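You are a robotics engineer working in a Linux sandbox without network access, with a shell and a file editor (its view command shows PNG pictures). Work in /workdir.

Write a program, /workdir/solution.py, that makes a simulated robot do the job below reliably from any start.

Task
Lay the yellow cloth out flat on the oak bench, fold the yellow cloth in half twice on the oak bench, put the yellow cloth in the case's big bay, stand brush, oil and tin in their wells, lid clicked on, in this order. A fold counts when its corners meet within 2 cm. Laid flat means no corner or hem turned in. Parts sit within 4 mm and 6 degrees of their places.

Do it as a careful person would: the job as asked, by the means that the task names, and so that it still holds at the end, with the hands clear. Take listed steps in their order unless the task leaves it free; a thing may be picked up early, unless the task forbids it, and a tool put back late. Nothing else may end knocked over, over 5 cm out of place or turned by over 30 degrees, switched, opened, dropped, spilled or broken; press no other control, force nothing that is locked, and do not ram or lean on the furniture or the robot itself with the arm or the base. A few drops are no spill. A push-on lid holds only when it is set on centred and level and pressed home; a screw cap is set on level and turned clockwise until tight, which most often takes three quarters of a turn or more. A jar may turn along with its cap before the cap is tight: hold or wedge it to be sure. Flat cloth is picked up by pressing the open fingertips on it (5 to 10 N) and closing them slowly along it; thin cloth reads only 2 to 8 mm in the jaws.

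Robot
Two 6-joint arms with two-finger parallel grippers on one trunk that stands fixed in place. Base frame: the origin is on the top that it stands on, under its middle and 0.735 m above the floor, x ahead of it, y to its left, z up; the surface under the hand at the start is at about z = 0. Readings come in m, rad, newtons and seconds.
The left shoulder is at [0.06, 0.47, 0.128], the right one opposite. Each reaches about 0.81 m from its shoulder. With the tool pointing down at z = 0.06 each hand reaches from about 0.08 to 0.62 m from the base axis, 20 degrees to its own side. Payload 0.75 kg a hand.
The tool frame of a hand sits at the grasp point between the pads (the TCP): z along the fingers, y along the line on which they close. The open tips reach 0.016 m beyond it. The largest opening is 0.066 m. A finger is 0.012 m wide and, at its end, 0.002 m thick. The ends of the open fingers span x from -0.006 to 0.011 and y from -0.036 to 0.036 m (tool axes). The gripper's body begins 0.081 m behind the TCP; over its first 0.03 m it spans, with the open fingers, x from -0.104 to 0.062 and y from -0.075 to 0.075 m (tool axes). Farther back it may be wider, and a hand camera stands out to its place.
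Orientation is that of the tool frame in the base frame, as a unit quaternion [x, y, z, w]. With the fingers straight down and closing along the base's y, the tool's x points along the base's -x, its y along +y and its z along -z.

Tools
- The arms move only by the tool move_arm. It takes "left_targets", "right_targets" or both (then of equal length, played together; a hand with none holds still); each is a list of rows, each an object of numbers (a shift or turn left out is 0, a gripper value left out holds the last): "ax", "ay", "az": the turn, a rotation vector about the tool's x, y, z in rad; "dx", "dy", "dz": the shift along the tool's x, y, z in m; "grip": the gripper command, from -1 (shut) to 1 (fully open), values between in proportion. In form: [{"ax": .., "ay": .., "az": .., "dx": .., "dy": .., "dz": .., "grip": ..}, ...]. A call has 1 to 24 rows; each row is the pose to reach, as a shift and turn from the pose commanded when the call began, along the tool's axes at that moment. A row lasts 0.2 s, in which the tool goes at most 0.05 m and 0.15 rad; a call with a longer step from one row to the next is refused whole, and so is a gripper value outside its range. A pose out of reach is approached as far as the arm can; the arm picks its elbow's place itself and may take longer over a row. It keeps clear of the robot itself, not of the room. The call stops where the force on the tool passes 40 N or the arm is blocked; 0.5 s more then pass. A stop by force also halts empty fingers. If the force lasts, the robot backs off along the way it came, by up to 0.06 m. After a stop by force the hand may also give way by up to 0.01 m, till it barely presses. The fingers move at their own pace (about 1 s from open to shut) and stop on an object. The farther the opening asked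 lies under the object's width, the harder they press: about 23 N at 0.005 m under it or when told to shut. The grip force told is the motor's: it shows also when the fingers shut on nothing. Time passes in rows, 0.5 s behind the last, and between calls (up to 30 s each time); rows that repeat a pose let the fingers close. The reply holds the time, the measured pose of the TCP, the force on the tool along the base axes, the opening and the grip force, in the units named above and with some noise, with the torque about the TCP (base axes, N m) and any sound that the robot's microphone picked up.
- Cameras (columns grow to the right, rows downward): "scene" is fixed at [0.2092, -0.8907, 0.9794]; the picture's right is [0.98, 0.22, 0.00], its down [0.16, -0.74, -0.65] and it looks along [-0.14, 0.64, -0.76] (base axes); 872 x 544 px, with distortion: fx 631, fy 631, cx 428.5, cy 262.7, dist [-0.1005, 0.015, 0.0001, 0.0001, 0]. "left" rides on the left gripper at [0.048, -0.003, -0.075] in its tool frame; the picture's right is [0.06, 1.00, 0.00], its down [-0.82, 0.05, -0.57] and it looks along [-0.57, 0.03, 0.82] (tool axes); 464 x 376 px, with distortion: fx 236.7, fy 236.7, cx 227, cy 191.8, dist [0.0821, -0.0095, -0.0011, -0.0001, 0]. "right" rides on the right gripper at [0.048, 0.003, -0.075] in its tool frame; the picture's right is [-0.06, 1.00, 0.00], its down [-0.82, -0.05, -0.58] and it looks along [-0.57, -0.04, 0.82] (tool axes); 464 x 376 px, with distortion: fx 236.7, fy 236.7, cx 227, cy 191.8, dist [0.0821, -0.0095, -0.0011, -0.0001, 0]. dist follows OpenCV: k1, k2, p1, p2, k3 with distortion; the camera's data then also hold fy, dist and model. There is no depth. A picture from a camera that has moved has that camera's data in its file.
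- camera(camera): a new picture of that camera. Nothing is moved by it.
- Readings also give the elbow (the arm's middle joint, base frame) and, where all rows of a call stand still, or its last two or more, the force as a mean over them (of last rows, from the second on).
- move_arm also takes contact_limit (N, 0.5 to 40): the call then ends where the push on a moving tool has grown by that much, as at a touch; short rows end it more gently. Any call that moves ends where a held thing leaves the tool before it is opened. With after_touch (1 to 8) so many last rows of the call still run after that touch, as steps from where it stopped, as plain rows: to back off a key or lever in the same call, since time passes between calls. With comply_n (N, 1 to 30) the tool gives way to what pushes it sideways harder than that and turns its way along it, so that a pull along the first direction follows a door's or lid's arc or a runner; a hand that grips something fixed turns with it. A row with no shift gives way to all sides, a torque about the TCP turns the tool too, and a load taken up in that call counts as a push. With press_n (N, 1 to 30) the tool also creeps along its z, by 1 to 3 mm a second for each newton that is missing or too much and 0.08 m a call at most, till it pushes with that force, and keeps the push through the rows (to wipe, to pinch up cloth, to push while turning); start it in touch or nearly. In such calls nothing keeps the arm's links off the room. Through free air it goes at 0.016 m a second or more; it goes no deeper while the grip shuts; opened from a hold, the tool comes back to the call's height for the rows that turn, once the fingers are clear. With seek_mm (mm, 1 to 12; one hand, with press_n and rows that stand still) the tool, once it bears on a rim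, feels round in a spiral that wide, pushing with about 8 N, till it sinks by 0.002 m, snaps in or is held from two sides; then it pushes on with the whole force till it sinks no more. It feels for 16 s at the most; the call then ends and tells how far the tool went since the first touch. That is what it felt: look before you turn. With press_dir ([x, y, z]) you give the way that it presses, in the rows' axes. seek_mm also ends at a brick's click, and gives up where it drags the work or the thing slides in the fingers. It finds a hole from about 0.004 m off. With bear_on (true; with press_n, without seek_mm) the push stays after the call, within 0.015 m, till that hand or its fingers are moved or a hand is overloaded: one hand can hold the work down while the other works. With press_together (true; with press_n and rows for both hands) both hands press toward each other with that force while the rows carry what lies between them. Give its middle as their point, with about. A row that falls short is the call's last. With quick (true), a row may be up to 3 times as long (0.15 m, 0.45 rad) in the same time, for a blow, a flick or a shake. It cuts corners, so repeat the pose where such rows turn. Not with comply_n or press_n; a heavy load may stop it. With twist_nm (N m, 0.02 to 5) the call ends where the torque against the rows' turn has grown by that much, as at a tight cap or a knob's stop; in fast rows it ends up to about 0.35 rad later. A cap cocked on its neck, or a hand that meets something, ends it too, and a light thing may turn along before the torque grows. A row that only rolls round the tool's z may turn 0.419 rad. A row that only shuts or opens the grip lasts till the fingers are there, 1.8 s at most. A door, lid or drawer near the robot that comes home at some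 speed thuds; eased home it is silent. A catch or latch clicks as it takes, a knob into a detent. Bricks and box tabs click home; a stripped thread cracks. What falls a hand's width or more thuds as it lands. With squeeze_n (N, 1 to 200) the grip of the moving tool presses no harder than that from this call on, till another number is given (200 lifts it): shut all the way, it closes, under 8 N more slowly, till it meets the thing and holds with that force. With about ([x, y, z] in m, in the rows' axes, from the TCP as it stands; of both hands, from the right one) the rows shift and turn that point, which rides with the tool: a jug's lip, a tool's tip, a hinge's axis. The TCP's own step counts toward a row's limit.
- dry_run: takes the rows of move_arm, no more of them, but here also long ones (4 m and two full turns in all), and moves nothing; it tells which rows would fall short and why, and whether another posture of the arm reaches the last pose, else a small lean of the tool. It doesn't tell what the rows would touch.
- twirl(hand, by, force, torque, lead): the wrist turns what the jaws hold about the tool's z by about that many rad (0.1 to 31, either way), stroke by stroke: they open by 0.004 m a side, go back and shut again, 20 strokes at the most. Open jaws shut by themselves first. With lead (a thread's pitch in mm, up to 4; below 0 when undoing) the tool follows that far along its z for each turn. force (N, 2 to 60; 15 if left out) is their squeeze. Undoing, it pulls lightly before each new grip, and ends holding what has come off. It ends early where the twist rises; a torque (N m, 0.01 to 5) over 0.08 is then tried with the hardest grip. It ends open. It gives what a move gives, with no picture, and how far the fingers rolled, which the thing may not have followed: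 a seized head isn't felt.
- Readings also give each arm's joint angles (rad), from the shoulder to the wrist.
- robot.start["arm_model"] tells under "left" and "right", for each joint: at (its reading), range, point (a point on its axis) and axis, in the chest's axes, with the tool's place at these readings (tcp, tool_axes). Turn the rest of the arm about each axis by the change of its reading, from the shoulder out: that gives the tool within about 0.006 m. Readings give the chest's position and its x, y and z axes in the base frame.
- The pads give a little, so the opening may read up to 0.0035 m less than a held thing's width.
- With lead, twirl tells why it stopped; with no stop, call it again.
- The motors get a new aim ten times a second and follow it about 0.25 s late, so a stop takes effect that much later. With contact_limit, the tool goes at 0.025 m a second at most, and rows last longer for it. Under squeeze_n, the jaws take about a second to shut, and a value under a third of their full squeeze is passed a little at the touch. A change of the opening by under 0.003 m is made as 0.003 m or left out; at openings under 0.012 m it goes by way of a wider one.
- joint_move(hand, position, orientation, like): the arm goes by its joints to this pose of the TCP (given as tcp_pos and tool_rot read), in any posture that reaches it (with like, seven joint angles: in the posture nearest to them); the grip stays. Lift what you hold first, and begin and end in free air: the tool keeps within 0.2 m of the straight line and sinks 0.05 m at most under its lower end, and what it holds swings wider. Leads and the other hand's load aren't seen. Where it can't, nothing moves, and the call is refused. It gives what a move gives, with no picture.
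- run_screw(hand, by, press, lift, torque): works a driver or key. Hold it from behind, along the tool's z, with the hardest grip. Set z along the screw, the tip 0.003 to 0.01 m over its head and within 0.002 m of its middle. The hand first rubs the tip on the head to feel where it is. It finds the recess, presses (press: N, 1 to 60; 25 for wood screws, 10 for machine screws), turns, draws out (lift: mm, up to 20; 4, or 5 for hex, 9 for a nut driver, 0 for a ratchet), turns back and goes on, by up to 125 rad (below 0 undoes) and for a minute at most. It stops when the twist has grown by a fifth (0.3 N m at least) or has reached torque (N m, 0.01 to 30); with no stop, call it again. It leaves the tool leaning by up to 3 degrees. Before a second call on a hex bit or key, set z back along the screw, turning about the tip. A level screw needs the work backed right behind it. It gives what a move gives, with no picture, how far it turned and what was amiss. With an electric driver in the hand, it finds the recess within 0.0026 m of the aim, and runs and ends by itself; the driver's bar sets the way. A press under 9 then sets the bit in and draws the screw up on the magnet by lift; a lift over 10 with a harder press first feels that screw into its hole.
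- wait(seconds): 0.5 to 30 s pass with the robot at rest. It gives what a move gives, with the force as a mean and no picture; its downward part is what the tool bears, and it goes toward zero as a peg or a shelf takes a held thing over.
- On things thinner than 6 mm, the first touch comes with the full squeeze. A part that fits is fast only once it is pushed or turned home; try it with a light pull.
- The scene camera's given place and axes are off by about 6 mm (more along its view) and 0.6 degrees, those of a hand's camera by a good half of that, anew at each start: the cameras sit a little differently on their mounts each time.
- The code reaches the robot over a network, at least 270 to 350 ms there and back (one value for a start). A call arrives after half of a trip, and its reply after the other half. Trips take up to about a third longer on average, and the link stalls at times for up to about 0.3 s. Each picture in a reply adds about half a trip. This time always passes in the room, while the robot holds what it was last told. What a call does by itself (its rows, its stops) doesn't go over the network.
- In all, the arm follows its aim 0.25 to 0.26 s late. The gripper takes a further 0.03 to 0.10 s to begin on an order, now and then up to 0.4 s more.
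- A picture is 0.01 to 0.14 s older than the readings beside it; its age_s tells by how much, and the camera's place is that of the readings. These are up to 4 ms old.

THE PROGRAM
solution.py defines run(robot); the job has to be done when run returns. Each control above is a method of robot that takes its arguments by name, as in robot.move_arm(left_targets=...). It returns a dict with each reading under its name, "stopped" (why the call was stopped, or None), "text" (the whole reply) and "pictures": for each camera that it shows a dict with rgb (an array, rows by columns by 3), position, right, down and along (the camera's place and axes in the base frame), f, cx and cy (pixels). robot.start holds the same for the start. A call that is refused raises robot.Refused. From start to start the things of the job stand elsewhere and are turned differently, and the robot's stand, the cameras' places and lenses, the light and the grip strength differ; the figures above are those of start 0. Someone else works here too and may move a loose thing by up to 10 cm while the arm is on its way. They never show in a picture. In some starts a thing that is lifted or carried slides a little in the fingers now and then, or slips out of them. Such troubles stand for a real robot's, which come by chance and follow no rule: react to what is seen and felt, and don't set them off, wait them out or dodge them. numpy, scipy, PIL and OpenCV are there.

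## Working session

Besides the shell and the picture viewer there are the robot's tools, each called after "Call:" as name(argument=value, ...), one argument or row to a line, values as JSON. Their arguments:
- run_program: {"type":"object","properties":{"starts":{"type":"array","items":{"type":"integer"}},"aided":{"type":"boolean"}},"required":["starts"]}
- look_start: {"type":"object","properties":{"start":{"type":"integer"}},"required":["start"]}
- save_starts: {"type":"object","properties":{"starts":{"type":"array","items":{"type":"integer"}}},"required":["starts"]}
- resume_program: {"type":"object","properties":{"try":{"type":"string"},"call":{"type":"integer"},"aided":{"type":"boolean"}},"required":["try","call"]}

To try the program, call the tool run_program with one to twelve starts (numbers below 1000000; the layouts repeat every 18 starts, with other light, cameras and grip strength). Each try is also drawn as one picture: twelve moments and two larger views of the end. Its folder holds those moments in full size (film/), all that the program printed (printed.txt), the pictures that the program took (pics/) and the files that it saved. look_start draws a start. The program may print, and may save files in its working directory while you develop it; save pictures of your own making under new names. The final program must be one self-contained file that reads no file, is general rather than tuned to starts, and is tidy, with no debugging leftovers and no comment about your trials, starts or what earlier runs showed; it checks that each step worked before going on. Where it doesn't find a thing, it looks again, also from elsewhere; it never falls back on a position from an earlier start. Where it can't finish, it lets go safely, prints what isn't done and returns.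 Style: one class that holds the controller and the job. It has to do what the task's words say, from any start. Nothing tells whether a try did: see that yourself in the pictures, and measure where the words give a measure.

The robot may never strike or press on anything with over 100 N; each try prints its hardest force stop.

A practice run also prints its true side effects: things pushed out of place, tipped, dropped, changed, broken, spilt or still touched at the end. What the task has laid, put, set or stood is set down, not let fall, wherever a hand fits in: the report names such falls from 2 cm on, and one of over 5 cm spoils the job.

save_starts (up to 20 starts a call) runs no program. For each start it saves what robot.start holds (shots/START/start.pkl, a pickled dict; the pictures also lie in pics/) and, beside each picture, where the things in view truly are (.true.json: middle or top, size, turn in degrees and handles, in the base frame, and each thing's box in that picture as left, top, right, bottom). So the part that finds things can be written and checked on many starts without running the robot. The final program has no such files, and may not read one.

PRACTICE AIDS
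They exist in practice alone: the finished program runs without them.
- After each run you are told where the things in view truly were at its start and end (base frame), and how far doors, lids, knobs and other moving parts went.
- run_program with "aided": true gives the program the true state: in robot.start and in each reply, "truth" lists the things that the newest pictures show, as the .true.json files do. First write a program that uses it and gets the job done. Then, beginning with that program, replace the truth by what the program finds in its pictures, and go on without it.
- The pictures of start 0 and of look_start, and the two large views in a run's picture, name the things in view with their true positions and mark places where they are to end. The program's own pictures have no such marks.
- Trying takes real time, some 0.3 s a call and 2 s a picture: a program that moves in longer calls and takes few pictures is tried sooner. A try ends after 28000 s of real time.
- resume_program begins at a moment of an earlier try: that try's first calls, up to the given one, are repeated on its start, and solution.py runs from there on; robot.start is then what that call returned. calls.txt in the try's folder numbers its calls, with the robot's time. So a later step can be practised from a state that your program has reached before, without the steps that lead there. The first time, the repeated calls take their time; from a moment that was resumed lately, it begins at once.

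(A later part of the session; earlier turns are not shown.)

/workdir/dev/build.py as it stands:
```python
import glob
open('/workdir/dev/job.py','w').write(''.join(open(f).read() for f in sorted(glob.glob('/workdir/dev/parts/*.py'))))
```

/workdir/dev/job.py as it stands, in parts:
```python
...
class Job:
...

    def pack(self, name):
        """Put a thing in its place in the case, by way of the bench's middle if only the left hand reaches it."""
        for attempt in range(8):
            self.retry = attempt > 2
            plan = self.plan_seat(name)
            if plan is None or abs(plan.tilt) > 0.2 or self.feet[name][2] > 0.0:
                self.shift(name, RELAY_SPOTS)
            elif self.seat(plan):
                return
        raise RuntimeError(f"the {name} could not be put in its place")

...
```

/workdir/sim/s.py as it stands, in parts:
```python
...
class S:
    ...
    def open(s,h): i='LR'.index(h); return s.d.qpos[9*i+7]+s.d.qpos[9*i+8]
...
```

Call:
run_program(
  starts=[112,113,114,115,116,117,118,119,120,121,122,123],
  aided=false,
)

```text
start 112: the program ran to its end; ended at 2027 s after 861 calls; force stops 0; side effects: none; picture: runs/090_start112/film.png
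truly, at the start (base frame, m): yellow cloth middle [0.21, 0.066, 0.022], its own corners [[0.178, 0.1, 0.001], [0.143, -0.011, 0.001], [0.245, 0.009, 0.001], [0.289, 0.169, 0.001]], 26% lying open; oak bench top [0.225, 0.035, 0.0], turned -90.0 degrees; case's big bay top [0.287, -0.29, 0.005], turned -90.0 degrees; small wax tin middle [0.179, 0.327, 0.013], turned 1.0 degrees; small oil bottle middle [0.396, 0.329, 0.04], turned -97.0 degrees; round polish brush middle [0.12, 0.235, 0.032], turned 133.0 degrees; small wax tin lid middle [0.021, 0.256, 0.006], turned -70.0 degrees; small carton of corners middle [0.59, -0.481, 0.025], turned -86.0 degrees; small carton of zip pulls middle [0.59, -0.403, 0.029], turned -90.0 degrees; small carton of sliders middle [0.59, -0.325, 0.033], turned -93.0 degrees; care case middle [0.24, -0.29, 0.016], turned -90.0 degrees; small carton of toggles middle [0.59, 0.331, 0.025], turned -85.0 degrees; small carton of clasps middle [0.59, 0.409, 0.029], turned -93.0 degrees
truly, at the end (base frame, m): yellow cloth middle [0.229, 0.003, 0.009], its own corners [[0.183, -0.074, 0.001], [0.165, -0.072, 0.001], [0.162, 0.186, 0.003], [0.312, -0.007, 0.001]], 39% lying open; oak bench top [0.225, 0.035, 0.0], turned -90.0 degrees; case's big bay top [0.287, -0.29, 0.005], turned -90.0 degrees; small wax tin middle [0.179, 0.327, 0.013], turned 1.0 degrees; round polish brush middle [0.279, 0.401, 0.032], turned -170.0 degrees; small wax tin lid middle [0.281, 0.5, 0.006], turned 55.0 degrees; small carton of strap ends middle [0.59, 0.487, 0.033], turned -91.0 degrees; small carton of clasps middle [0.59, 0.409, 0.029], turned -93.0 degrees; small carton of key rings middle [0.59, 0.565, 0.025], turned -86.0 degrees; small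 carton of corners middle [0.59, -0.481, 0.025], turned -86.0 degrees; small carton of toggles middle [0.59, 0.331, 0.025], turned -85.0 degrees; small carton of zip pulls middle [0.59, -0.403, 0.029], turned -90.0 degrees; small carton of sliders middle [0.59, -0.325, 0.033], turned -93.0 degrees; care case middle [0.24, -0.29, 0.016], turned -90.0 degrees
The cloth does not lie as it should; starting over with it.
The cloth does not lie as it should; starting over with it.
Stopped: the cloth could not be laid flat, folded and put in the bay. Not packed: cloth, brush, oil, tin, lid.

start 113: the program ran to its end; ended at 2389 s after 1159 calls; force stops 0; side effects: none; picture: runs/090_start113/film.png
truly, at the start (base frame, m): yellow cloth middle [0.269, 0.05, 0.014], its own corners [[0.238, 0.076, 0.001], [0.211, -0.003, 0.001], [0.359, 0.028, 0.001], [0.29, 0.2, 0.002]], 33% lying open; oak bench top [0.225, 0.035, 0.0], turned -90.0 degrees; case's big bay top [0.287, -0.29, 0.005], turned -90.0 degrees; small wax tin middle [0.04, 0.143, 0.013], turned -170.0 degrees; small oil bottle middle [0.092, 0.254, 0.04], turned -79.0 degrees; round polish brush middle [0.123, 0.165, 0.032], turned 13.0 degrees; small wax tin lid middle [0.352, 0.395, 0.006], turned 38.0 degrees; small carton of corners middle [0.59, -0.481, 0.025], turned -86.0 degrees; small carton of zip pulls middle [0.59, -0.403, 0.029], turned -90.0 degrees; small carton of sliders middle [0.59, -0.325, 0.033], turned -93.0 degrees; care case middle [0.24, -0.29, 0.016], turned -90.0 degrees; small carton of toggles middle [0.59, 0.331, 0.025], turned -85.0 degrees; small carton of clasps middle [0.59, 0.409, 0.029], turned -93.0 degrees; small carton of strap ends middle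 [0.59, 0.487, 0.033], turned -91.0 degrees
truly, at the end (base frame, m): yellow cloth middle [0.281, -0.289, 0.008], its own corners [[0.192, -0.236, 0.007], [0.213, -0.208, 0.006], [0.213, -0.207, 0.012], [0.211, -0.209, 0.018]], 27% lying open; oak bench top [0.225, 0.035, 0.0], turned -90.0 degrees; case's big bay top [0.287, -0.289, 0.005], turned -90.0 degrees; small oil bottle middle [0.128, -0.294, 0.045], turned -63.0 degrees; round polish brush middle [0.129, -0.357, 0.037], turned 24.0 degrees; small wax tin lid middle [0.129, -0.222, 0.028], turned -45.0 degrees; small carton of strap ends middle [0.59, 0.487, 0.033], turned -91.0 degrees; small carton of clasps middle [0.59, 0.409, 0.029], turned -93.0 degrees; small carton of corners middle [0.59, -0.481, 0.025], turned -86.0 degrees; small carton of key rings middle [0.59, 0.565, 0.025], turned -86.0 degrees; small carton of toggles middle [0.59, 0.331, 0.025], turned -85.0 degrees; small carton of zip pulls middle [0.59, -0.403, 0.029], turned -90.0 degrees; small carton of sliders middle [0.59, -0.325, 0.033], turned -93.0 degrees; care case middle [0.24, -0.289, 0.016], turned -90.0 degrees
The cloth does not lie as it should; starting over with it.
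The cloth is in the bay, but its corners may not meet within 2 cm.

start 114: the program ran to its end; ended at 2895 s after 1485 calls; force stops 0; side effects: none; picture: runs/090_start114/film.png
truly, at the start (base frame, m): yellow cloth middle [0.309, 0.033, 0.013], its own corners [[0.282, 0.065, 0.001], [0.224, -0.008, 0.001], [0.347, -0.029, 0.001], [0.393, 0.16, 0.001]], 32% lying open; case's big bay top [0.287, -0.29, 0.005], turned -90.0 degrees; small wax tin middle [0.09, 0.083, 0.013], turned -143.0 degrees; small oil bottle middle [0.367, 0.392, 0.04], turned -118.0 degrees; round polish brush middle [0.249, 0.447, 0.032], turned -102.0 degrees; small wax tin lid middle [0.169, 0.206, 0.006], turned -66.0 degrees; small carton of corners middle [0.59, -0.481, 0.025], turned -86.0 degrees; small carton of zip pulls middle [0.59, -0.403, 0.029], turned -90.0 degrees; small carton of sliders middle [0.59, -0.325, 0.033], turned -93.0 degrees; small carton of toggles middle [0.59, 0.331, 0.025], turned -85.0 degrees; small carton of clasps middle [0.59, 0.409, 0.029], turned -93.0 degrees; care case middle [0.24, -0.29, 0.016], turned -90.0 degrees; small carton of strap ends middle [0.59, 0.487, 0.033], turned -91.0 degrees; small carton of key rings middle [0.59, 0.565, 0.025], turned -86.0 degrees
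truly, at the end (base frame, m): yellow cloth middle [0.282, -0.295, 0.009], its own corners [[0.206, -0.212, 0.013], [0.205, -0.224, 0.023], [0.219, -0.215, 0.01], [0.224, -0.216, 0.01]], 27% lying open; oak bench top [0.225, 0.035, 0.0], turned -90.0 degrees; case's big bay top [0.287, -0.29, 0.005], turned -90.0 degrees; small wax tin middle [0.128, -0.223, 0.018], turned 88.0 degrees; small oil bottle middle [0.129, -0.293, 0.045], turned -166.0 degrees; round polish brush middle [0.129, -0.357, 0.037], turned 179.0 degrees; small wax tin lid middle [0.128, -0.223, 0.026], turned 71.0 degrees; small carton of strap ends middle [0.59, 0.487, 0.033], turned -91.0 degrees; small carton of clasps middle [0.59, 0.409, 0.029], turned -93.0 degrees; small carton of key rings middle [0.59, 0.565, 0.025], turned -86.0 degrees; small carton of corners middle [0.59, -0.481, 0.025], turned -86.0 degrees; small carton of toggles middle [0.59, 0.331, 0.025], turned -85.0 degrees; small carton of zip pulls middle [0.59, -0.403, 0.029], turned -90.0 degrees; small carton of sliders middle [0.59, -0.325, 0.033], turned -93.0 degrees; care case middle [0.24, -0.29, 0.016], turned -90.0 degrees
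The cloth does not lie as it should; starting over with it.
The cloth does not lie as it should; starting over with it.
The cloth is in the bay, but its corners may not meet within 2 cm.

start 115: the program ran to its end; ended at 2730 s after 1305 calls; force stops 0; side effects: none; picture: runs/090_start115/film.png
truly, at the start (base frame, m): yellow cloth middle [0.212, 0.015, 0.014], its own corners [[0.174, 0.025, 0.001], [0.156, -0.068, 0.001], [0.34, -0.016, 0.001], [0.203, 0.177, 0.001]], 37% lying open; case's big bay top [0.287, -0.29, 0.005], turned -90.0 degrees; small wax tin middle [0.245, 0.31, 0.013], turned -106.0 degrees; small oil bottle middle [0.242, 0.413, 0.04], turned 41.0 degrees; round polish brush middle [0.06, 0.328, 0.032], turned -37.0 degrees; small wax tin lid middle [0.359, 0.243, 0.006], turned 74.0 degrees; small carton of corners middle [0.59, -0.481, 0.025], turned -86.0 degrees; small carton of zip pulls middle [0.59, -0.403, 0.029], turned -90.0 degrees; small carton of sliders middle [0.59, -0.325, 0.033], turned -93.0 degrees; care case middle [0.24, -0.29, 0.016], turned -90.0 degrees; small carton of toggles middle [0.59, 0.331, 0.025], turned -85.0 degrees; small carton of clasps middle [0.59, 0.409, 0.029], turned -93.0 degrees
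truly, at the end (base frame, m): yellow cloth middle [0.292, -0.289, 0.008], its own corners [[0.21, -0.208, 0.006], [0.217, -0.214, 0.01], [0.213, -0.237, 0.011], [0.239, -0.209, 0.007]], 28% lying open; oak bench top [0.225, 0.035, 0.0], turned -90.0 degrees; case's big bay top [0.288, -0.288, 0.005], turned -90.0 degrees; small oil bottle middle [0.129, -0.292, 0.045], turned -1.0 degrees; round polish brush middle [0.129, -0.354, 0.037], turned -33.0 degrees; small wax tin lid middle [0.13, -0.22, 0.026], turned 14.0 degrees; small carton of strap ends middle [0.59, 0.487, 0.033], turned -91.0 degrees; small carton of clasps middle [0.59, 0.409, 0.029], turned -93.0 degrees; small carton of key rings middle [0.59, 0.565, 0.025], turned -86.0 degrees; small carton of corners middle [0.59, -0.481, 0.025], turned -86.0 degrees; small carton of toggles middle [0.59, 0.331, 0.025], turned -85.0 degrees; small carton of zip pulls middle [0.59, -0.403, 0.029], turned -90.0 degrees; small carton of sliders middle [0.59, -0.325, 0.033], turned -93.0 degrees; care case middle [0.241, -0.288, 0.016], turned -90.0 degrees
The cloth does not lie as it should; starting over with it.
The cloth does not lie as it should; starting over with it.
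The cloth is in the bay, but its corners may not meet within 2 cm.

start 116: the program ran to its end; ended at 2213 s after 968 calls; force stops 0; side effects: none; picture: runs/090_start116/film.png
truly, at the start (base frame, m): yellow cloth middle [0.224, 0.049, 0.014], its own corners [[0.177, 0.051, 0.001], [0.182, -0.042, 0.001], [0.294, 0.039, 0.001], [0.223, 0.197, 0.033]], 34% lying open; oak bench top [0.225, 0.035, 0.0], turned -90.0 degrees; case's big bay top [0.287, -0.29, 0.005], turned -90.0 degrees; small wax tin middle [0.216, 0.214, 0.013], turned 43.0 degrees; small oil bottle middle [0.116, 0.186, 0.04], turned 18.0 degrees; round polish brush middle [0.38, 0.422, 0.032], turned -7.0 degrees; small wax tin lid middle [0.303, 0.369, 0.006], turned -85.0 degrees; small carton of corners middle [0.59, -0.481, 0.025], turned -86.0 degrees; small carton of zip pulls middle [0.59, -0.403, 0.029], turned -90.0 degrees; small carton of clasps middle [0.59, 0.409, 0.029], turned -93.0 degrees; small carton of sliders middle [0.59, -0.325, 0.033], turned -93.0 degrees; small carton of toggles middle [0.59, 0.331, 0.025], turned -85.0 degrees; small carton of strap ends middle [0.59, 0.487, 0.033], turned -91.0 degrees; care case middle [0.24, -0.29, 0.016], turned -90.0 degrees; small carton of key rings middle [0.59, 0.565, 0.025], turned -86.0 degrees
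truly, at the end (base frame, m): yellow cloth middle [0.308, -0.005, 0.003], its own corners [[0.327, 0.092, 0.001], [0.281, 0.086, 0.002], [0.328, 0.102, 0.013], [0.325, 0.094, 0.001]], 27% lying open; oak bench top [0.225, 0.035, 0.0], turned -90.0 degrees; case's big bay top [0.287, -0.29, 0.005], turned -90.0 degrees; small wax tin middle [0.427, 0.504, 0.013], turned 106.0 degrees; small oil bottle middle [0.278, 0.503, 0.04], turned 104.0 degrees; round polish brush middle [0.38, 0.422, 0.032], turned -7.0 degrees; small wax tin lid middle [0.303, 0.369, 0.006], turned -85.0 degrees; small carton of strap ends middle [0.59, 0.487, 0.033], turned -91.0 degrees; small carton of clasps middle [0.59, 0.409, 0.029], turned -93.0 degrees; small carton of corners middle [0.59, -0.481, 0.025], turned -86.0 degrees; small carton of key rings middle [0.59, 0.565, 0.025], turned -86.0 degrees; small carton of toggles middle [0.59, 0.331, 0.025], turned -85.0 degrees; small carton of zip pulls middle [0.59, -0.403, 0.029], turned -90.0 degrees; small carton of sliders middle [0.59, -0.325, 0.033], turned -93.0 degrees; care case middle [0.24, -0.29, 0.016], turned -90.0 degrees
The cloth does not lie as it should; starting over with it.
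The cloth does not lie as it should; starting over with it.
The cloth does not lie as it should; starting over with it.
Stopped: the cloth could not be laid flat, folded and put in the bay. Not packed: cloth, brush, oil, tin, lid.

start 117: the program ran to its end; ended at 2144 s after 1024 calls; force stops 0; side effects: none; picture: runs/090_start117/film.png
truly, at the start (base frame, m): yellow cloth middle [0.219, 0.029, 0.017], its own corners [[0.166, 0.058, 0.001], [0.142, -0.066, 0.007], [0.296, -0.007, 0.001], [0.281, 0.181, 0.001]], 37% lying open; oak bench top [0.225, 0.035, 0.0], turned -90.0 degrees; case's big bay top [0.287, -0.29, 0.005], turned -90.0 degrees; small wax tin middle [0.379, 0.227, 0.013], turned -161.0 degrees; small oil bottle middle [0.161, 0.368, 0.04], turned 134.0 degrees; round polish brush middle [0.117, 0.259, 0.032], turned 60.0 degrees; small wax tin lid middle [0.209, 0.193, 0.006], turned -87.0 degrees; small carton of corners middle [0.59, -0.481, 0.025], turned -86.0 degrees; small carton of zip pulls middle [0.59, -0.403, 0.029], turned -90.0 degrees; small carton of sliders middle [0.59, -0.325, 0.033], turned -93.0 degrees; care case middle [0.24, -0.29, 0.016], turned -90.0 degrees; small carton of toggles middle [0.59, 0.331, 0.025], turned -85.0 degrees; small carton of clasps middle [0.59, 0.409, 0.029], turned -93.0 degrees
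truly, at the end (base frame, m): yellow cloth middle [0.276, -0.301, 0.008], its own corners [[0.195, -0.235, 0.015], [0.196, -0.23, 0.006], [0.195, -0.23, 0.008], [0.213, -0.228, 0.021]], 25% lying open; oak bench top [0.225, 0.035, 0.0], turned -90.0 degrees; case's big bay top [0.285, -0.292, 0.005], turned -90.0 degrees; round polish brush middle [0.126, -0.361, 0.037], turned 50.0 degrees; small wax tin lid middle [0.125, -0.227, 0.026], turned -104.0 degrees; small carton of strap ends middle [0.59, 0.487, 0.033], turned -91.0 degrees; small carton of clasps middle [0.59, 0.409, 0.029], turned -93.0 degrees; small carton of key rings middle [0.59, 0.565, 0.025], turned -86.0 degrees; small carton of corners middle [0.59, -0.481, 0.025], turned -86.0 degrees; small carton of toggles middle [0.59, 0.331, 0.025], turned -85.0 degrees; small carton of zip pulls middle [0.59, -0.403, 0.029], turned -90.0 degrees; small carton of sliders middle [0.59, -0.325, 0.033], turned -93.0 degrees; care case middle [0.238, -0.292, 0.016], turned -90.0 degrees
The cloth does not lie as it should; starting over with it.
The cloth is in the bay, but its corners may not meet within 2 cm.

start 118: the program ran to its end; ended at 2290 s after 1012 calls; force stops 0; side effects: none; picture: runs/090_start118/film.png
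truly, at the start (base frame, m): yellow cloth middle [0.237, 0.038, 0.014], its own corners [[0.213, 0.06, 0.001], [0.175, -0.023, 0.001], [0.283, -0.038, 0.004], [0.299, 0.182, 0.001]], 31% lying open; oak bench top [0.225, 0.035, 0.0], turned -90.0 degrees; case's big bay top [0.287, -0.29, 0.005], turned -90.0 degrees; small wax tin middle [0.194, 0.485, 0.013], turned 169.0 degrees; small oil bottle middle [0.456, 0.225, 0.04], turned -51.0 degrees; round polish brush middle [0.377, 0.348, 0.032], turned -132.0 degrees; small wax tin lid middle [0.128, 0.203, 0.006], turned -17.0 degrees; small carton of corners middle [0.59, -0.481, 0.025], turned -86.0 degrees; small carton of zip pulls middle [0.59, -0.403, 0.029], turned -90.0 degrees; small carton of sliders middle [0.59, -0.325, 0.033], turned -93.0 degrees; small carton of toggles middle [0.59, 0.331, 0.025], turned -85.0 degrees; small carton of clasps middle [0.59, 0.409, 0.029], turned -93.0 degrees; care case middle [0.24, -0.29, 0.016], turned -90.0 degrees; small carton of strap ends middle [0.59, 0.487, 0.033], turned -91.0 degrees; small carton of key rings middle [0.59, 0.565, 0.025], turned -86.0 degrees
truly, at the end (base frame, m): yellow cloth middle [0.268, -0.274, 0.009], its own corners [[0.18, -0.247, 0.021], [0.187, -0.206, 0.006], [0.18, -0.206, 0.014], [0.186, -0.206, 0.017]], 27% lying open; oak bench top [0.225, 0.035, 0.0], turned -90.0 degrees; case's big bay top [0.287, -0.29, 0.005], turned -90.0 degrees; small wax tin middle [0.194, 0.485, 0.013], turned 169.0 degrees; small oil bottle middle [0.456, 0.399, 0.04], turned -30.0 degrees; round polish brush middle [0.306, 0.399, 0.032], turned -138.0 degrees; small wax tin lid middle [0.309, 0.499, 0.006], turned 88.0 degrees;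 small carton of strap ends middle [0.59, 0.487, 0.033], turned -91.0 degrees; small carton of clasps middle [0.59, 0.409, 0.029], turned -93.0 degrees; small carton of key rings middle [0.59, 0.565, 0.025], turned -86.0 degrees; small carton of corners middle [0.59, -0.481, 0.025], turned -86.0 degrees; small carton of toggles middle [0.59, 0.331, 0.025], turned -85.0 degrees; small carton of zip pulls middle [0.59, -0.403, 0.029], turned -90.0 degrees; small carton of sliders middle [0.59, -0.325, 0.033], turned -93.0 degrees; care case middle [0.24, -0.29, 0.016], turned -90.0 degrees
The cloth does not lie as it should; starting over with it.
The cloth does not lie as it should; starting over with it.
The cloth does not lie as it should; starting over with it.
Stopped: the cloth could not be laid flat, folded and put in the bay. Not packed: cloth, brush, oil, tin, lid.

start 119: the program ran to its end; ended at 2039 s after 898 calls; force stops 0; side effects: none; picture: runs/090_start119/film.png
truly, at the start (base frame, m): yellow cloth middle [0.262, 0.014, 0.014], its own corners [[0.227, 0.037, 0.001], [0.194, -0.055, 0.001], [0.356, -0.072, 0.001], [0.321, 0.162, 0.001]], 34% lying open; case's big bay top [0.287, -0.29, 0.005], turned -90.0 degrees; small wax tin middle [0.248, 0.258, 0.013], turned -9.0 degrees; small oil bottle middle [0.001, 0.182, 0.04], turned 151.0 degrees; round polish brush middle [0.134, 0.104, 0.032], turned 6.0 degrees; small wax tin lid middle [0.45, 0.129, 0.006], turned -77.0 degrees; small carton of corners middle [0.59, -0.481, 0.025], turned -86.0 degrees; small carton of zip pulls middle [0.59, -0.403, 0.029], turned -90.0 degrees; small carton of sliders middle [0.59, -0.325, 0.033], turned -93.0 degrees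; care case middle [0.24, -0.29, 0.016], turned -90.0 degrees; small carton of toggles middle [0.59, 0.331, 0.025], turned -85.0 degrees; small carton of clasps middle [0.59, 0.409, 0.029], turned -93.0 degrees
truly, at the end (base frame, m): yellow cloth middle [0.279, 0.057, 0.003], its own corners [[0.195, -0.108, 0.021], [0.186, 0.19, 0.002], [0.407, 0.228, 0.001], [0.422, -0.078, 0.001]], 82% lying open; oak bench top [0.225, 0.035, 0.0], turned -90.0 degrees; case's big bay top [0.287, -0.29, 0.005], turned -90.0 degrees; small wax tin middle [0.283, 0.401, 0.013], turned 23.0 degrees; small oil bottle middle [0.285, 0.501, 0.04], turned -98.0 degrees; round polish brush middle [0.386, 0.4, 0.032], turned 73.0 degrees; small wax tin lid middle [0.485, 0.4, 0.006], turned -44.0 degrees; small carton of strap ends middle [0.59, 0.487, 0.033], turned -91.0 degrees; small carton of clasps middle [0.59, 0.409, 0.029], turned -93.0 degrees; small carton of key rings middle [0.59, 0.565, 0.025], turned -86.0 degrees; small carton of corners middle [0.59, -0.481, 0.025], turned -86.0 degrees; small carton of toggles middle [0.59, 0.331, 0.025], turned -85.0 degrees; small carton of zip pulls middle [0.59, -0.403, 0.029], turned -90.0 degrees; small carton of sliders middle [0.59, -0.325, 0.033], turned -93.0 degrees; care case middle [0.24, -0.29, 0.016], turned -90.0 degrees
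The cloth does not lie as it should; starting over with it.
The cloth does not lie as it should; starting over with it.
The cloth does not lie as it should; starting over with it.
Stopped: the cloth could not be laid flat, folded and put in the bay. Not packed: cloth, brush, oil, tin, lid.

start 120: the program ran to its end; ended at 2477 s after 1257 calls; force stops 0; side effects: none; picture: runs/090_start120/film.png
truly, at the start (base frame, m): yellow cloth middle [0.286, 0.046, 0.013], its own corners [[0.247, 0.059, 0.001], [0.229, -0.032, 0.001], [0.37, -0.006, 0.001], [0.307, 0.205, 0.001]], 35% lying open; oak bench top [0.225, 0.035, 0.0], turned -90.0 degrees; case's big bay top [0.287, -0.29, 0.005], turned -90.0 degrees; small wax tin middle [0.012, 0.25, 0.013], turned 136.0 degrees; small oil bottle middle [0.212, 0.328, 0.04], turned 148.0 degrees; round polish brush middle [0.36, 0.214, 0.032], turned 44.0 degrees; small wax tin lid middle [0.218, 0.407, 0.006], turned -63.0 degrees; small carton of corners middle [0.59, -0.481, 0.025], turned -86.0 degrees; small carton of zip pulls middle [0.59, -0.403, 0.029], turned -90.0 degrees; small carton of sliders middle [0.59, -0.325, 0.033], turned -93.0 degrees; care case middle [0.24, -0.29, 0.016], turned -90.0 degrees; small carton of toggles middle [0.59, 0.331, 0.025], turned -85.0 degrees
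truly, at the end (base frame, m): yellow cloth middle [0.275, -0.295, 0.008], its own corners [[0.192, -0.226, 0.017], [0.199, -0.228, 0.024], [0.199, -0.224, 0.006], [0.201, -0.226, 0.011]], 25% lying open; oak bench top [0.225, 0.035, 0.0], turned -90.0 degrees; case's big bay top [0.287, -0.29, 0.005], turned -90.0 degrees; small oil bottle middle [0.129, -0.294, 0.045], turned 126.0 degrees; round polish brush middle [0.129, -0.357, 0.037], turned -3.0 degrees; small wax tin lid middle [0.129, -0.225, 0.026], turned -138.0 degrees; small carton of strap ends middle [0.59, 0.487, 0.033], turned -91.0 degrees; small carton of clasps middle [0.59, 0.409, 0.029], turned -93.0 degrees; small carton of key rings middle [0.59, 0.565, 0.025], turned -86.0 degrees; small carton of corners middle [0.59, -0.481, 0.025], turned -86.0 degrees; small carton of toggles middle [0.59, 0.331, 0.025], turned -85.0 degrees; small carton of zip pulls middle [0.59, -0.403, 0.029], turned -90.0 degrees; small carton of sliders middle [0.59, -0.325, 0.033], turned -93.0 degrees; care case middle [0.24, -0.29, 0.016], turned -90.0 degrees
The cloth does not lie as it should; starting over with it.
The cloth does not lie as it should; starting over with it.
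The cloth is in the bay, but its corners may not meet within 2 cm.

start 121: the program ran to its end; ended at 1766 s after 895 calls; force stops 0; side effects: none; picture: runs/090_start121/film.png
truly, at the start (base frame, m): yellow cloth middle [0.238, 0.033, 0.016], its own corners [[0.206, 0.069, 0.001], [0.161, -0.026, 0.001], [0.299, -0.038, 0.001], [0.265, 0.174, 0.002]], 30% lying open; oak bench top [0.225, 0.035, 0.0], turned -90.0 degrees; small wax tin middle [-0.005, 0.255, 0.013], turned 74.0 degrees; small oil bottle middle [0.24, 0.317, 0.04], turned -78.0 degrees; round polish brush middle [0.412, 0.261, 0.032], turned -137.0 degrees; small wax tin lid middle [0.277, 0.457, 0.006], turned 69.0 degrees; small carton of corners middle [0.59, -0.481, 0.025], turned -86.0 degrees; small carton of zip pulls middle [0.59, -0.403, 0.029], turned -90.0 degrees; small carton of clasps middle [0.59, 0.409, 0.029], turned -93.0 degrees; small carton of toggles middle [0.59, 0.331, 0.025], turned -85.0 degrees; small carton of sliders middle [0.59, -0.325, 0.033], turned -93.0 degrees; small carton of strap ends middle [0.59, 0.487, 0.033], turned -91.0 degrees; care case middle [0.24, -0.29, 0.016], turned -90.0 degrees; small carton of key rings middle [0.59, 0.565, 0.025], turned -86.0 degrees
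truly, at the end (base frame, m): yellow cloth middle [0.283, -0.287, 0.008], its own corners [[0.21, -0.215, 0.006], [0.218, -0.222, 0.009], [0.211, -0.211, 0.027], [0.212, -0.223, 0.032]], 27% lying open; oak bench top [0.225, 0.035, 0.0], turned -90.0 degrees; case's big bay top [0.287, -0.29, 0.005], turned -90.0 degrees; small oil bottle middle [0.127, -0.295, 0.045], turned -100.0 degrees; round polish brush middle [0.128, -0.357, 0.037], turned 169.0 degrees; small wax tin lid middle [0.128, -0.223, 0.026], turned -39.0 degrees; small carton of strap ends middle [0.59, 0.487, 0.033], turned -91.0 degrees; small carton of clasps middle [0.59, 0.409, 0.029], turned -93.0 degrees; small carton of key rings middle [0.59, 0.565, 0.025], turned -86.0 degrees; small carton of corners middle [0.59, -0.481, 0.025], turned -86.0 degrees; small carton of toggles middle [0.59, 0.331, 0.025], turned -85.0 degrees; small carton of zip pulls middle [0.59, -0.403, 0.029], turned -90.0 degrees; small carton of sliders middle [0.59, -0.325, 0.033], turned -93.0 degrees; care case middle [0.24, -0.29, 0.016], turned -90.0 degrees
The cloth does not lie as it should; starting over with it.

start 122: the program ran to its end; ended at 2636 s after 1279 calls; force stops 3, the hardest at 44 N; side effects: none; picture: runs/090_start122/film.png
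truly, at the start (base frame, m): yellow cloth middle [0.25, 0.006, 0.016], its own corners [[0.222, 0.043, 0.001], [0.184, -0.024, 0.001], [0.31, -0.057, 0.001], [0.319, 0.133, 0.002]], 30% lying open; case's big bay top [0.287, -0.29, 0.005], turned -90.0 degrees; small wax tin middle [0.15, 0.326, 0.013], turned -158.0 degrees; small oil bottle middle [0.229, 0.303, 0.04], turned -89.0 degrees; round polish brush middle [0.45, 0.31, 0.032], turned 25.0 degrees; small wax tin lid middle [0.22, 0.422, 0.006], turned -60.0 degrees; small carton of corners middle [0.59, -0.481, 0.025], turned -86.0 degrees; small carton of zip pulls middle [0.59, -0.403, 0.029], turned -90.0 degrees; small carton of sliders middle [0.59, -0.325, 0.033], turned -93.0 degrees; care case middle [0.24, -0.29, 0.016], turned -90.0 degrees; small carton of clasps middle [0.59, 0.409, 0.029], turned -93.0 degrees; small carton of toggles middle [0.59, 0.331, 0.025], turned -85.0 degrees; small carton of strap ends middle [0.59, 0.487, 0.033], turned -91.0 degrees
truly, at the end (base frame, m): yellow cloth middle [0.291, -0.283, 0.01], its own corners [[0.248, -0.192, 0.012], [0.248, -0.195, 0.01], [0.224, -0.201, 0.015], [0.236, -0.187, 0.015]], 27% lying open; oak bench top [0.225, 0.035, 0.0], turned -90.0 degrees; case's big bay top [0.287, -0.289, 0.005], turned -90.0 degrees; small oil bottle middle [0.129, -0.294, 0.045], turned -107.0 degrees; round polish brush middle [0.129, -0.356, 0.037], turned -39.0 degrees; small wax tin lid middle [0.128, -0.222, 0.028], turned -142.0 degrees; small carton of strap ends middle [0.59, 0.487, 0.033], turned -91.0 degrees; small carton of clasps middle [0.59, 0.409, 0.029], turned -93.0 degrees; small carton of corners middle [0.59, -0.481, 0.025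], turned -86.0 degrees; small carton of key rings middle [0.59, 0.565, 0.025], turned -86.0 degrees; small carton of toggles middle [0.59, 0.331, 0.025], turned -85.0 degrees; small carton of zip pulls middle [0.59, -0.403, 0.029], turned -90.0 degrees; small carton of sliders middle [0.59, -0.325, 0.033], turned -93.0 degrees; care case middle [0.24, -0.289, 0.016], turned -90.0 degrees
The cloth does not lie as it should; starting over with it.
The cloth does not lie as it should; starting over with it.
The cloth is in the bay, but its corners may not meet within 2 cm.

start 123: the program ran to its end; ended at 2057 s after 897 calls; force stops 0; side effects: none; picture: runs/090_start123/film.png
truly, at the start (base frame, m): yellow cloth middle [0.221, 0.058, 0.013], its own corners [[0.186, 0.065, 0.001], [0.171, -0.03, 0.001], [0.294, -0.008, 0.001], [0.244, 0.217, 0.001]], 34% lying open; oak bench top [0.225, 0.035, 0.0], turned -90.0 degrees; case's big bay top [0.287, -0.29, 0.005], turned -90.0 degrees; small wax tin middle [0.024, 0.211, 0.013], turned -126.0 degrees; small oil bottle middle [0.14, 0.307, 0.04], turned 14.0 degrees; round polish brush middle [0.306, 0.376, 0.032], turned -52.0 degrees; small wax tin lid middle [0.407, 0.239, 0.006], turned 48.0 degrees; small carton of corners middle [0.59, -0.481, 0.025], turned -86.0 degrees; small carton of zip pulls middle [0.59, -0.403, 0.029], turned -90.0 degrees; small carton of sliders middle [0.59, -0.325, 0.033], turned -93.0 degrees; care case middle [0.24, -0.29, 0.016], turned -90.0 degrees; small carton of toggles middle [0.59, 0.331, 0.025], turned -85.0 degrees
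truly, at the end (base frame, m): yellow cloth middle [0.249, 0.019, 0.006], its own corners [[0.153, 0.183, 0.004], [0.166, -0.105, 0.001], [0.173, -0.1, 0.005], [0.255, 0.047, 0.001]], 51% lying open; oak bench top [0.225, 0.035, 0.0], turned -90.0 degrees; case's big bay top [0.287, -0.29, 0.005], turned -90.0 degrees; small wax tin middle [0.387, 0.495, 0.013], turned -22.0 degrees; small oil bottle middle [0.287, 0.496, 0.04], turned -160.0 degrees; round polish brush middle [0.306, 0.376, 0.032], turned -52.0 degrees; small wax tin lid middle [0.412, 0.395, 0.006], turned 68.0 degrees; small carton of strap ends middle [0.59, 0.487, 0.033], turned -91.0 degrees; small carton of clasps middle [0.59, 0.409, 0.029], turned -93.0 degrees; small carton of key rings middle [0.59, 0.565, 0.025], turned -86.0 degrees; small carton of corners middle [0.59, -0.481, 0.025], turned -86.0 degrees; small carton of toggles middle [0.59, 0.331, 0.025], turned -85.0 degrees; small carton of zip pulls middle [0.59, -0.403, 0.029], turned -90.0 degrees; small carton of sliders middle [0.59, -0.325, 0.033], turned -93.0 degrees; care case middle [0.24, -0.29, 0.016], turned -90.0 degrees
The cloth does not lie as it should; starting over with it.
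The cloth does not lie as it should; starting over with it.
Stopped: the cloth could not be laid flat, folded and put in the bay. Not packed: cloth, brush, oil, tin, lid.
```

```bash
cd /workdir/runs; ls 090_start113 | head; ls 090_start113/pics | tail -5; for s in 113 122 120; do echo == $s; tail -45 090_start$s/calls.txt | cut -c1-170 | grep -n -i "click\|press\|stop" ; done; grep -i "stop" 090_start122/calls.txt | cut -c1-220 | head; python3 - <<'E'
import re
s=open('/workdir/dev/job.py').read()
i=s.index('def pack(')
print([m for m in re.findall(r'def (\w*lid\w*)',s)])
for name in re.findall(r'def (\w*lid\w*)',s)+['pack']:
    for m in re.finditer(r'\n( *)def %s\(.*?(?=\n\1def |\n\n\n|\Z)'%name,s,re.S):
        print(m.group(0))
E
```

```text
calls.txt
film
film.png
pics
printed.txt
solution.py
958_left.png
982_right.json
982_right.png
993_right.json
993_right.png
== 113
== 122
== 120
['click_lid']

    def click_lid(self, plan):
        """Press the lid home with the shut fingertips, in the middle and then round it; says whether it has snapped on."""
        hand, top = plan.hand, self.place_of("lid") + THINGS["lid"].height * UP
        rotation = self.upright(hand, top, heading(-plan.last[:, 0]))
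        earlier, self.heard = self.heard, ""
        self.go(hand, *[(top + 0.06 * UP, rotation, 0.0)] * 3, step=0.015)
        for x, y, push in ((0, 0, 14), (0, 0, 24), (1, 0, 18), (-1, 0, 18), (0, 1, 18), (0, -1, 18)):
            self.go(hand, (top + [0.014 * x, 0.014 * y, 0.012], rotation), step=0.015)
            self.descend(hand, 0.028, step=0.0015, push=push, trimmed=0.006)
            self.go(hand, (at(self.pose(hand)[0], top[2] + 0.012), rotation), step=0.008)
            if "snap" in self.heard:
                break
        self.go(hand, (top + 0.08 * UP, rotation), step=0.015)
        return "snap" in earlier + self.heard


    def pack(self, name):
        """Put a thing in its place in the case, by way of the bench's middle if only the left hand reaches it."""
        for attempt in range(8):
            self.retry = attempt > 2
            plan = self.plan_seat(name)
            if plan is None or abs(plan.tilt) > 0.2 or self.feet[name][2] > 0.0:
                self.shift(name, RELAY_SPOTS)
            elif self.seat(plan):
                return
        raise RuntimeError(f"the {name} could not be put in its place")

    # ------------------------------------------------------------------ the job
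```

View /workdir/runs/090_start113/film.png

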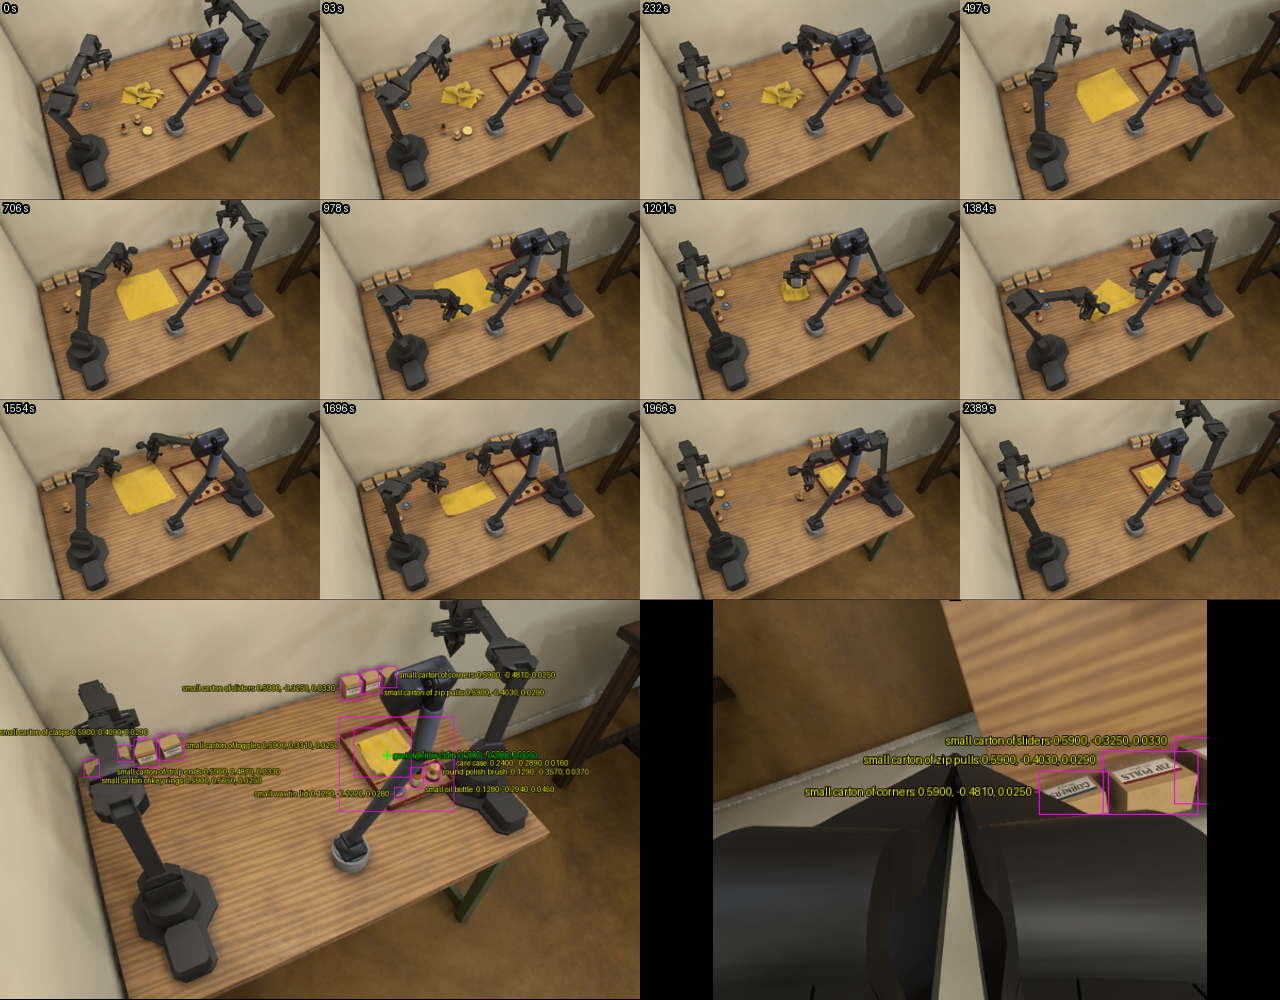

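```bash
cd /workdir/runs; for s in 113 122 120; do echo == $s; tail -32 090_start$s/calls.txt | cut -c1-130; done; python3 - <<'E'
import re
s=open('/workdir/dev/job.py').read()
for name in ['seat']:
    for m in re.finditer(r'\n( *)def %s\(.*?(?=\n\1def |\n\n\n|\Z)'%name,s,re.S):
        print(m.group(0))
E
grep -n "heard" /workdir/dev/job.py; grep -i "force\|stopped" 090_start122/calls.txt | cut -c1-200 | head -8
```

```text
== 113
1128 2351.2 s move_arm
1129 2352.2 s move_arm
1130 2353.2 s move_arm
1131 2354.3 s move_arm
1132 2355.4 s move_arm
1133 2356.7 s move_arm
1134 2358.0 s move_arm
1135 2359.0 s move_arm
1136 2360.0 s move_arm
1137 2361.1 s move_arm
1138 2362.1 s move_arm
1139 2363.2 s move_arm
1140 2364.2 s move_arm
1141 2365.3 s move_arm
1142 2366.4 s move_arm
1143 2367.5 s move_arm
1144 2368.6 s move_arm
1145 2369.8 s move_arm
1146 2371.0 s move_arm
1147 2372.1 s move_arm
1148 2373.2 s move_arm
1149 2374.2 s move_arm
1150 2375.3 s move_arm
1151 2376.3 s move_arm
1152 2377.4 s move_arm
1153 2378.5 s move_arm
1154 2379.5 s move_arm
1155 2380.7 s move_arm
1156 2381.8 s move_arm
1157 2383.0 s move_arm
1158 2384.9 s move_arm
1159 2388.9 s move_arm
== 122
1248 2599.0 s move_arm
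1249 2600.1 s move_arm
1250 2601.1 s move_arm
1251 2602.3 s move_arm
1252 2603.6 s move_arm
1253 2604.6 s move_arm
1254 2605.6 s move_arm
1255 2606.6 s move_arm
1256 2607.6 s move_arm
1257 2608.7 s move_arm
1258 2609.7 s move_arm
1259 2610.7 s move_arm
1260 2611.7 s move_arm
1261 2612.7 s move_arm
1262 2613.8 s move_arm
1263 2614.8 s move_arm
1264 2616.0 s move_arm
1265 2617.3 s move_arm
1266 2618.3 s move_arm
1267 2619.4 s move_arm
1268 2620.7 s move_arm
1269 2621.7 s move_arm
1270 2622.7 s move_arm
1271 2623.7 s move_arm
1272 2624.7 s move_arm
1273 2625.7 s move_arm
1274 2626.7 s move_arm
1275 2627.7 s move_arm
1276 2628.7 s move_arm
1277 2629.9 s move_arm
1278 2631.8 s move_arm
1279 2635.9 s move_arm
== 120
1226 2437.3 s move_arm
1227 2438.3 s move_arm
1228 2439.3 s move_arm
1229 2440.3 s move_arm
1230 2441.4 s move_arm
1231 2442.4 s move_arm
1232 2443.4 s move_arm
1233 2444.4 s move_arm
1234 2445.4 s move_arm
1235 2446.4 s move_arm
1236 2447.4 s move_arm
1237 2448.4 s move_arm
1238 2450.7 s move_arm
1239 2452.9 s move_arm
1240 2454.3 s move_arm
1241 2454.6 s camera
1242 2456.6 s move_arm
1243 2458.2 s move_arm
1244 2459.2 s move_arm
1245 2460.3 s move_arm
1246 2461.3 s move_arm
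1247 2462.3 s move_arm
1248 2463.3 s move_arm
1249 2464.3 s move_arm
1250 2465.3 s move_arm
1251 2466.3 s move_arm
1252 2467.4 s move_arm
1253 2468.4 s move_arm
1254 2469.4 s move_arm
1255 2470.6 s move_arm
1256 2472.4 s move_arm
1257 2476.5 s move_arm

    def seat(self, plan):
        """Take a thing from the bench to its place in the case; says whether it is there."""
        name = plan.name
        self.park("left")
        if not self.grasp(plan):
            return False
        start = self.held_foot(plan)
        if not self.carry(plan, at(self.place_of(name) - 0.013 * plan.last[:, 0], 0.044)):
            return False
        self.heard = ""
        if not self.insert(plan):
            if self.holds(plan):
                self.bring(plan, at(self.held_foot(plan), 0.044), step=0.01)
                plan.last = plan.first
                if not self.carry(plan, at(start, 0.012)):
                    return False
            self.abandon(plan)
            self.find_case()
            return False
        self.release(plan, self.place_of(name))
        self.packed.append(name)
        tip, rotation = self.pose(plan.hand)
        back = (tip + rotation[:, 0] * [0.025, 0.025, 0.0], rotation, OPEN)
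        self.go(plan.hand, back if room_gap(*back[:2]) > 0.01 else (tip, rotation, OPEN), step=0.01)
        if (self.in_place(plan) or "snap" in self.heard) and (name != "lid" or self.click_lid(plan)):
            return True
        self.packed.remove(name)
        self.find(name)
        return False

310:        self.heard = ""
411:            self.heard += reply["text"].partition("heard:")[2]
2074:        earlier, self.heard = self.heard, ""
2080:            if "snap" in self.heard:
2083:        return "snap" in earlier + self.heard
2094:        self.heard = ""
2109:        if (self.in_place(plan) or "snap" in self.heard) and (name != "lid" or self.click_lid(plan)):
```

```bash
cd /workdir/runs; timeout 60 python3 - <<'E'
import cv2,glob,json,numpy as np,os
rows=[]
for s in range(112,124):
    ims=[]
    fs=sorted(glob.glob(f'090_start{s}/pics/*_left.png')+glob.glob(f'090_start{s}/pics/*_right.png'),key=lambda f:int(os.path.basename(f).split('_')[0]))
    for f in fs:
        im=cv2.imread(f); h=cv2.cvtColor(im,cv2.COLOR_BGR2HSV)
        m=((h[...,0]>19)&(h[...,0]<36)&(h[...,1]>135)&(h[...,2]>60)).astype(np.uint8)
        m=cv2.morphologyEx(m,cv2.MORPH_OPEN,np.ones((3,3)))
        cs=cv2.findContours(m,cv2.RETR_EXTERNAL,cv2.CHAIN_APPROX_NONE)[0]
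        if not cs: continue
        c=max(cs,key=cv2.contourArea); a=cv2.contourArea(c); (cx,cy),(w,hh),_=cv2.minAreaRect(c)
        x,y,bw,bh=cv2.boundingRect(c)
        if a<6000 or a>26000 or a/(w*hh)<.8 or max(w,hh)/min(w,hh)>1.35 or x<2 or y<2 or x+bw>462 : continue
        r=int(max(bw,bh)*.56); crop=cv2.getRectSubPix(im,(2*r,2*r),(x+bw/2,y+bh/2)); crop=cv2.resize(crop,(160,160),interpolation=cv2.INTER_AREA)
        cv2.putText(crop,f'{s} {os.path.basename(f)[:-4]}',(2,12),0,.42,(255,255,255),1); ims.append(crop)
    ims=ims[-11:]; rows.append(np.hstack(ims+[np.zeros((160,160,3),np.uint8)]*(11-len(ims))))
cv2.imwrite('/tmp/final_packets.png',np.vstack(rows))
E
```

```text
(no output)
```

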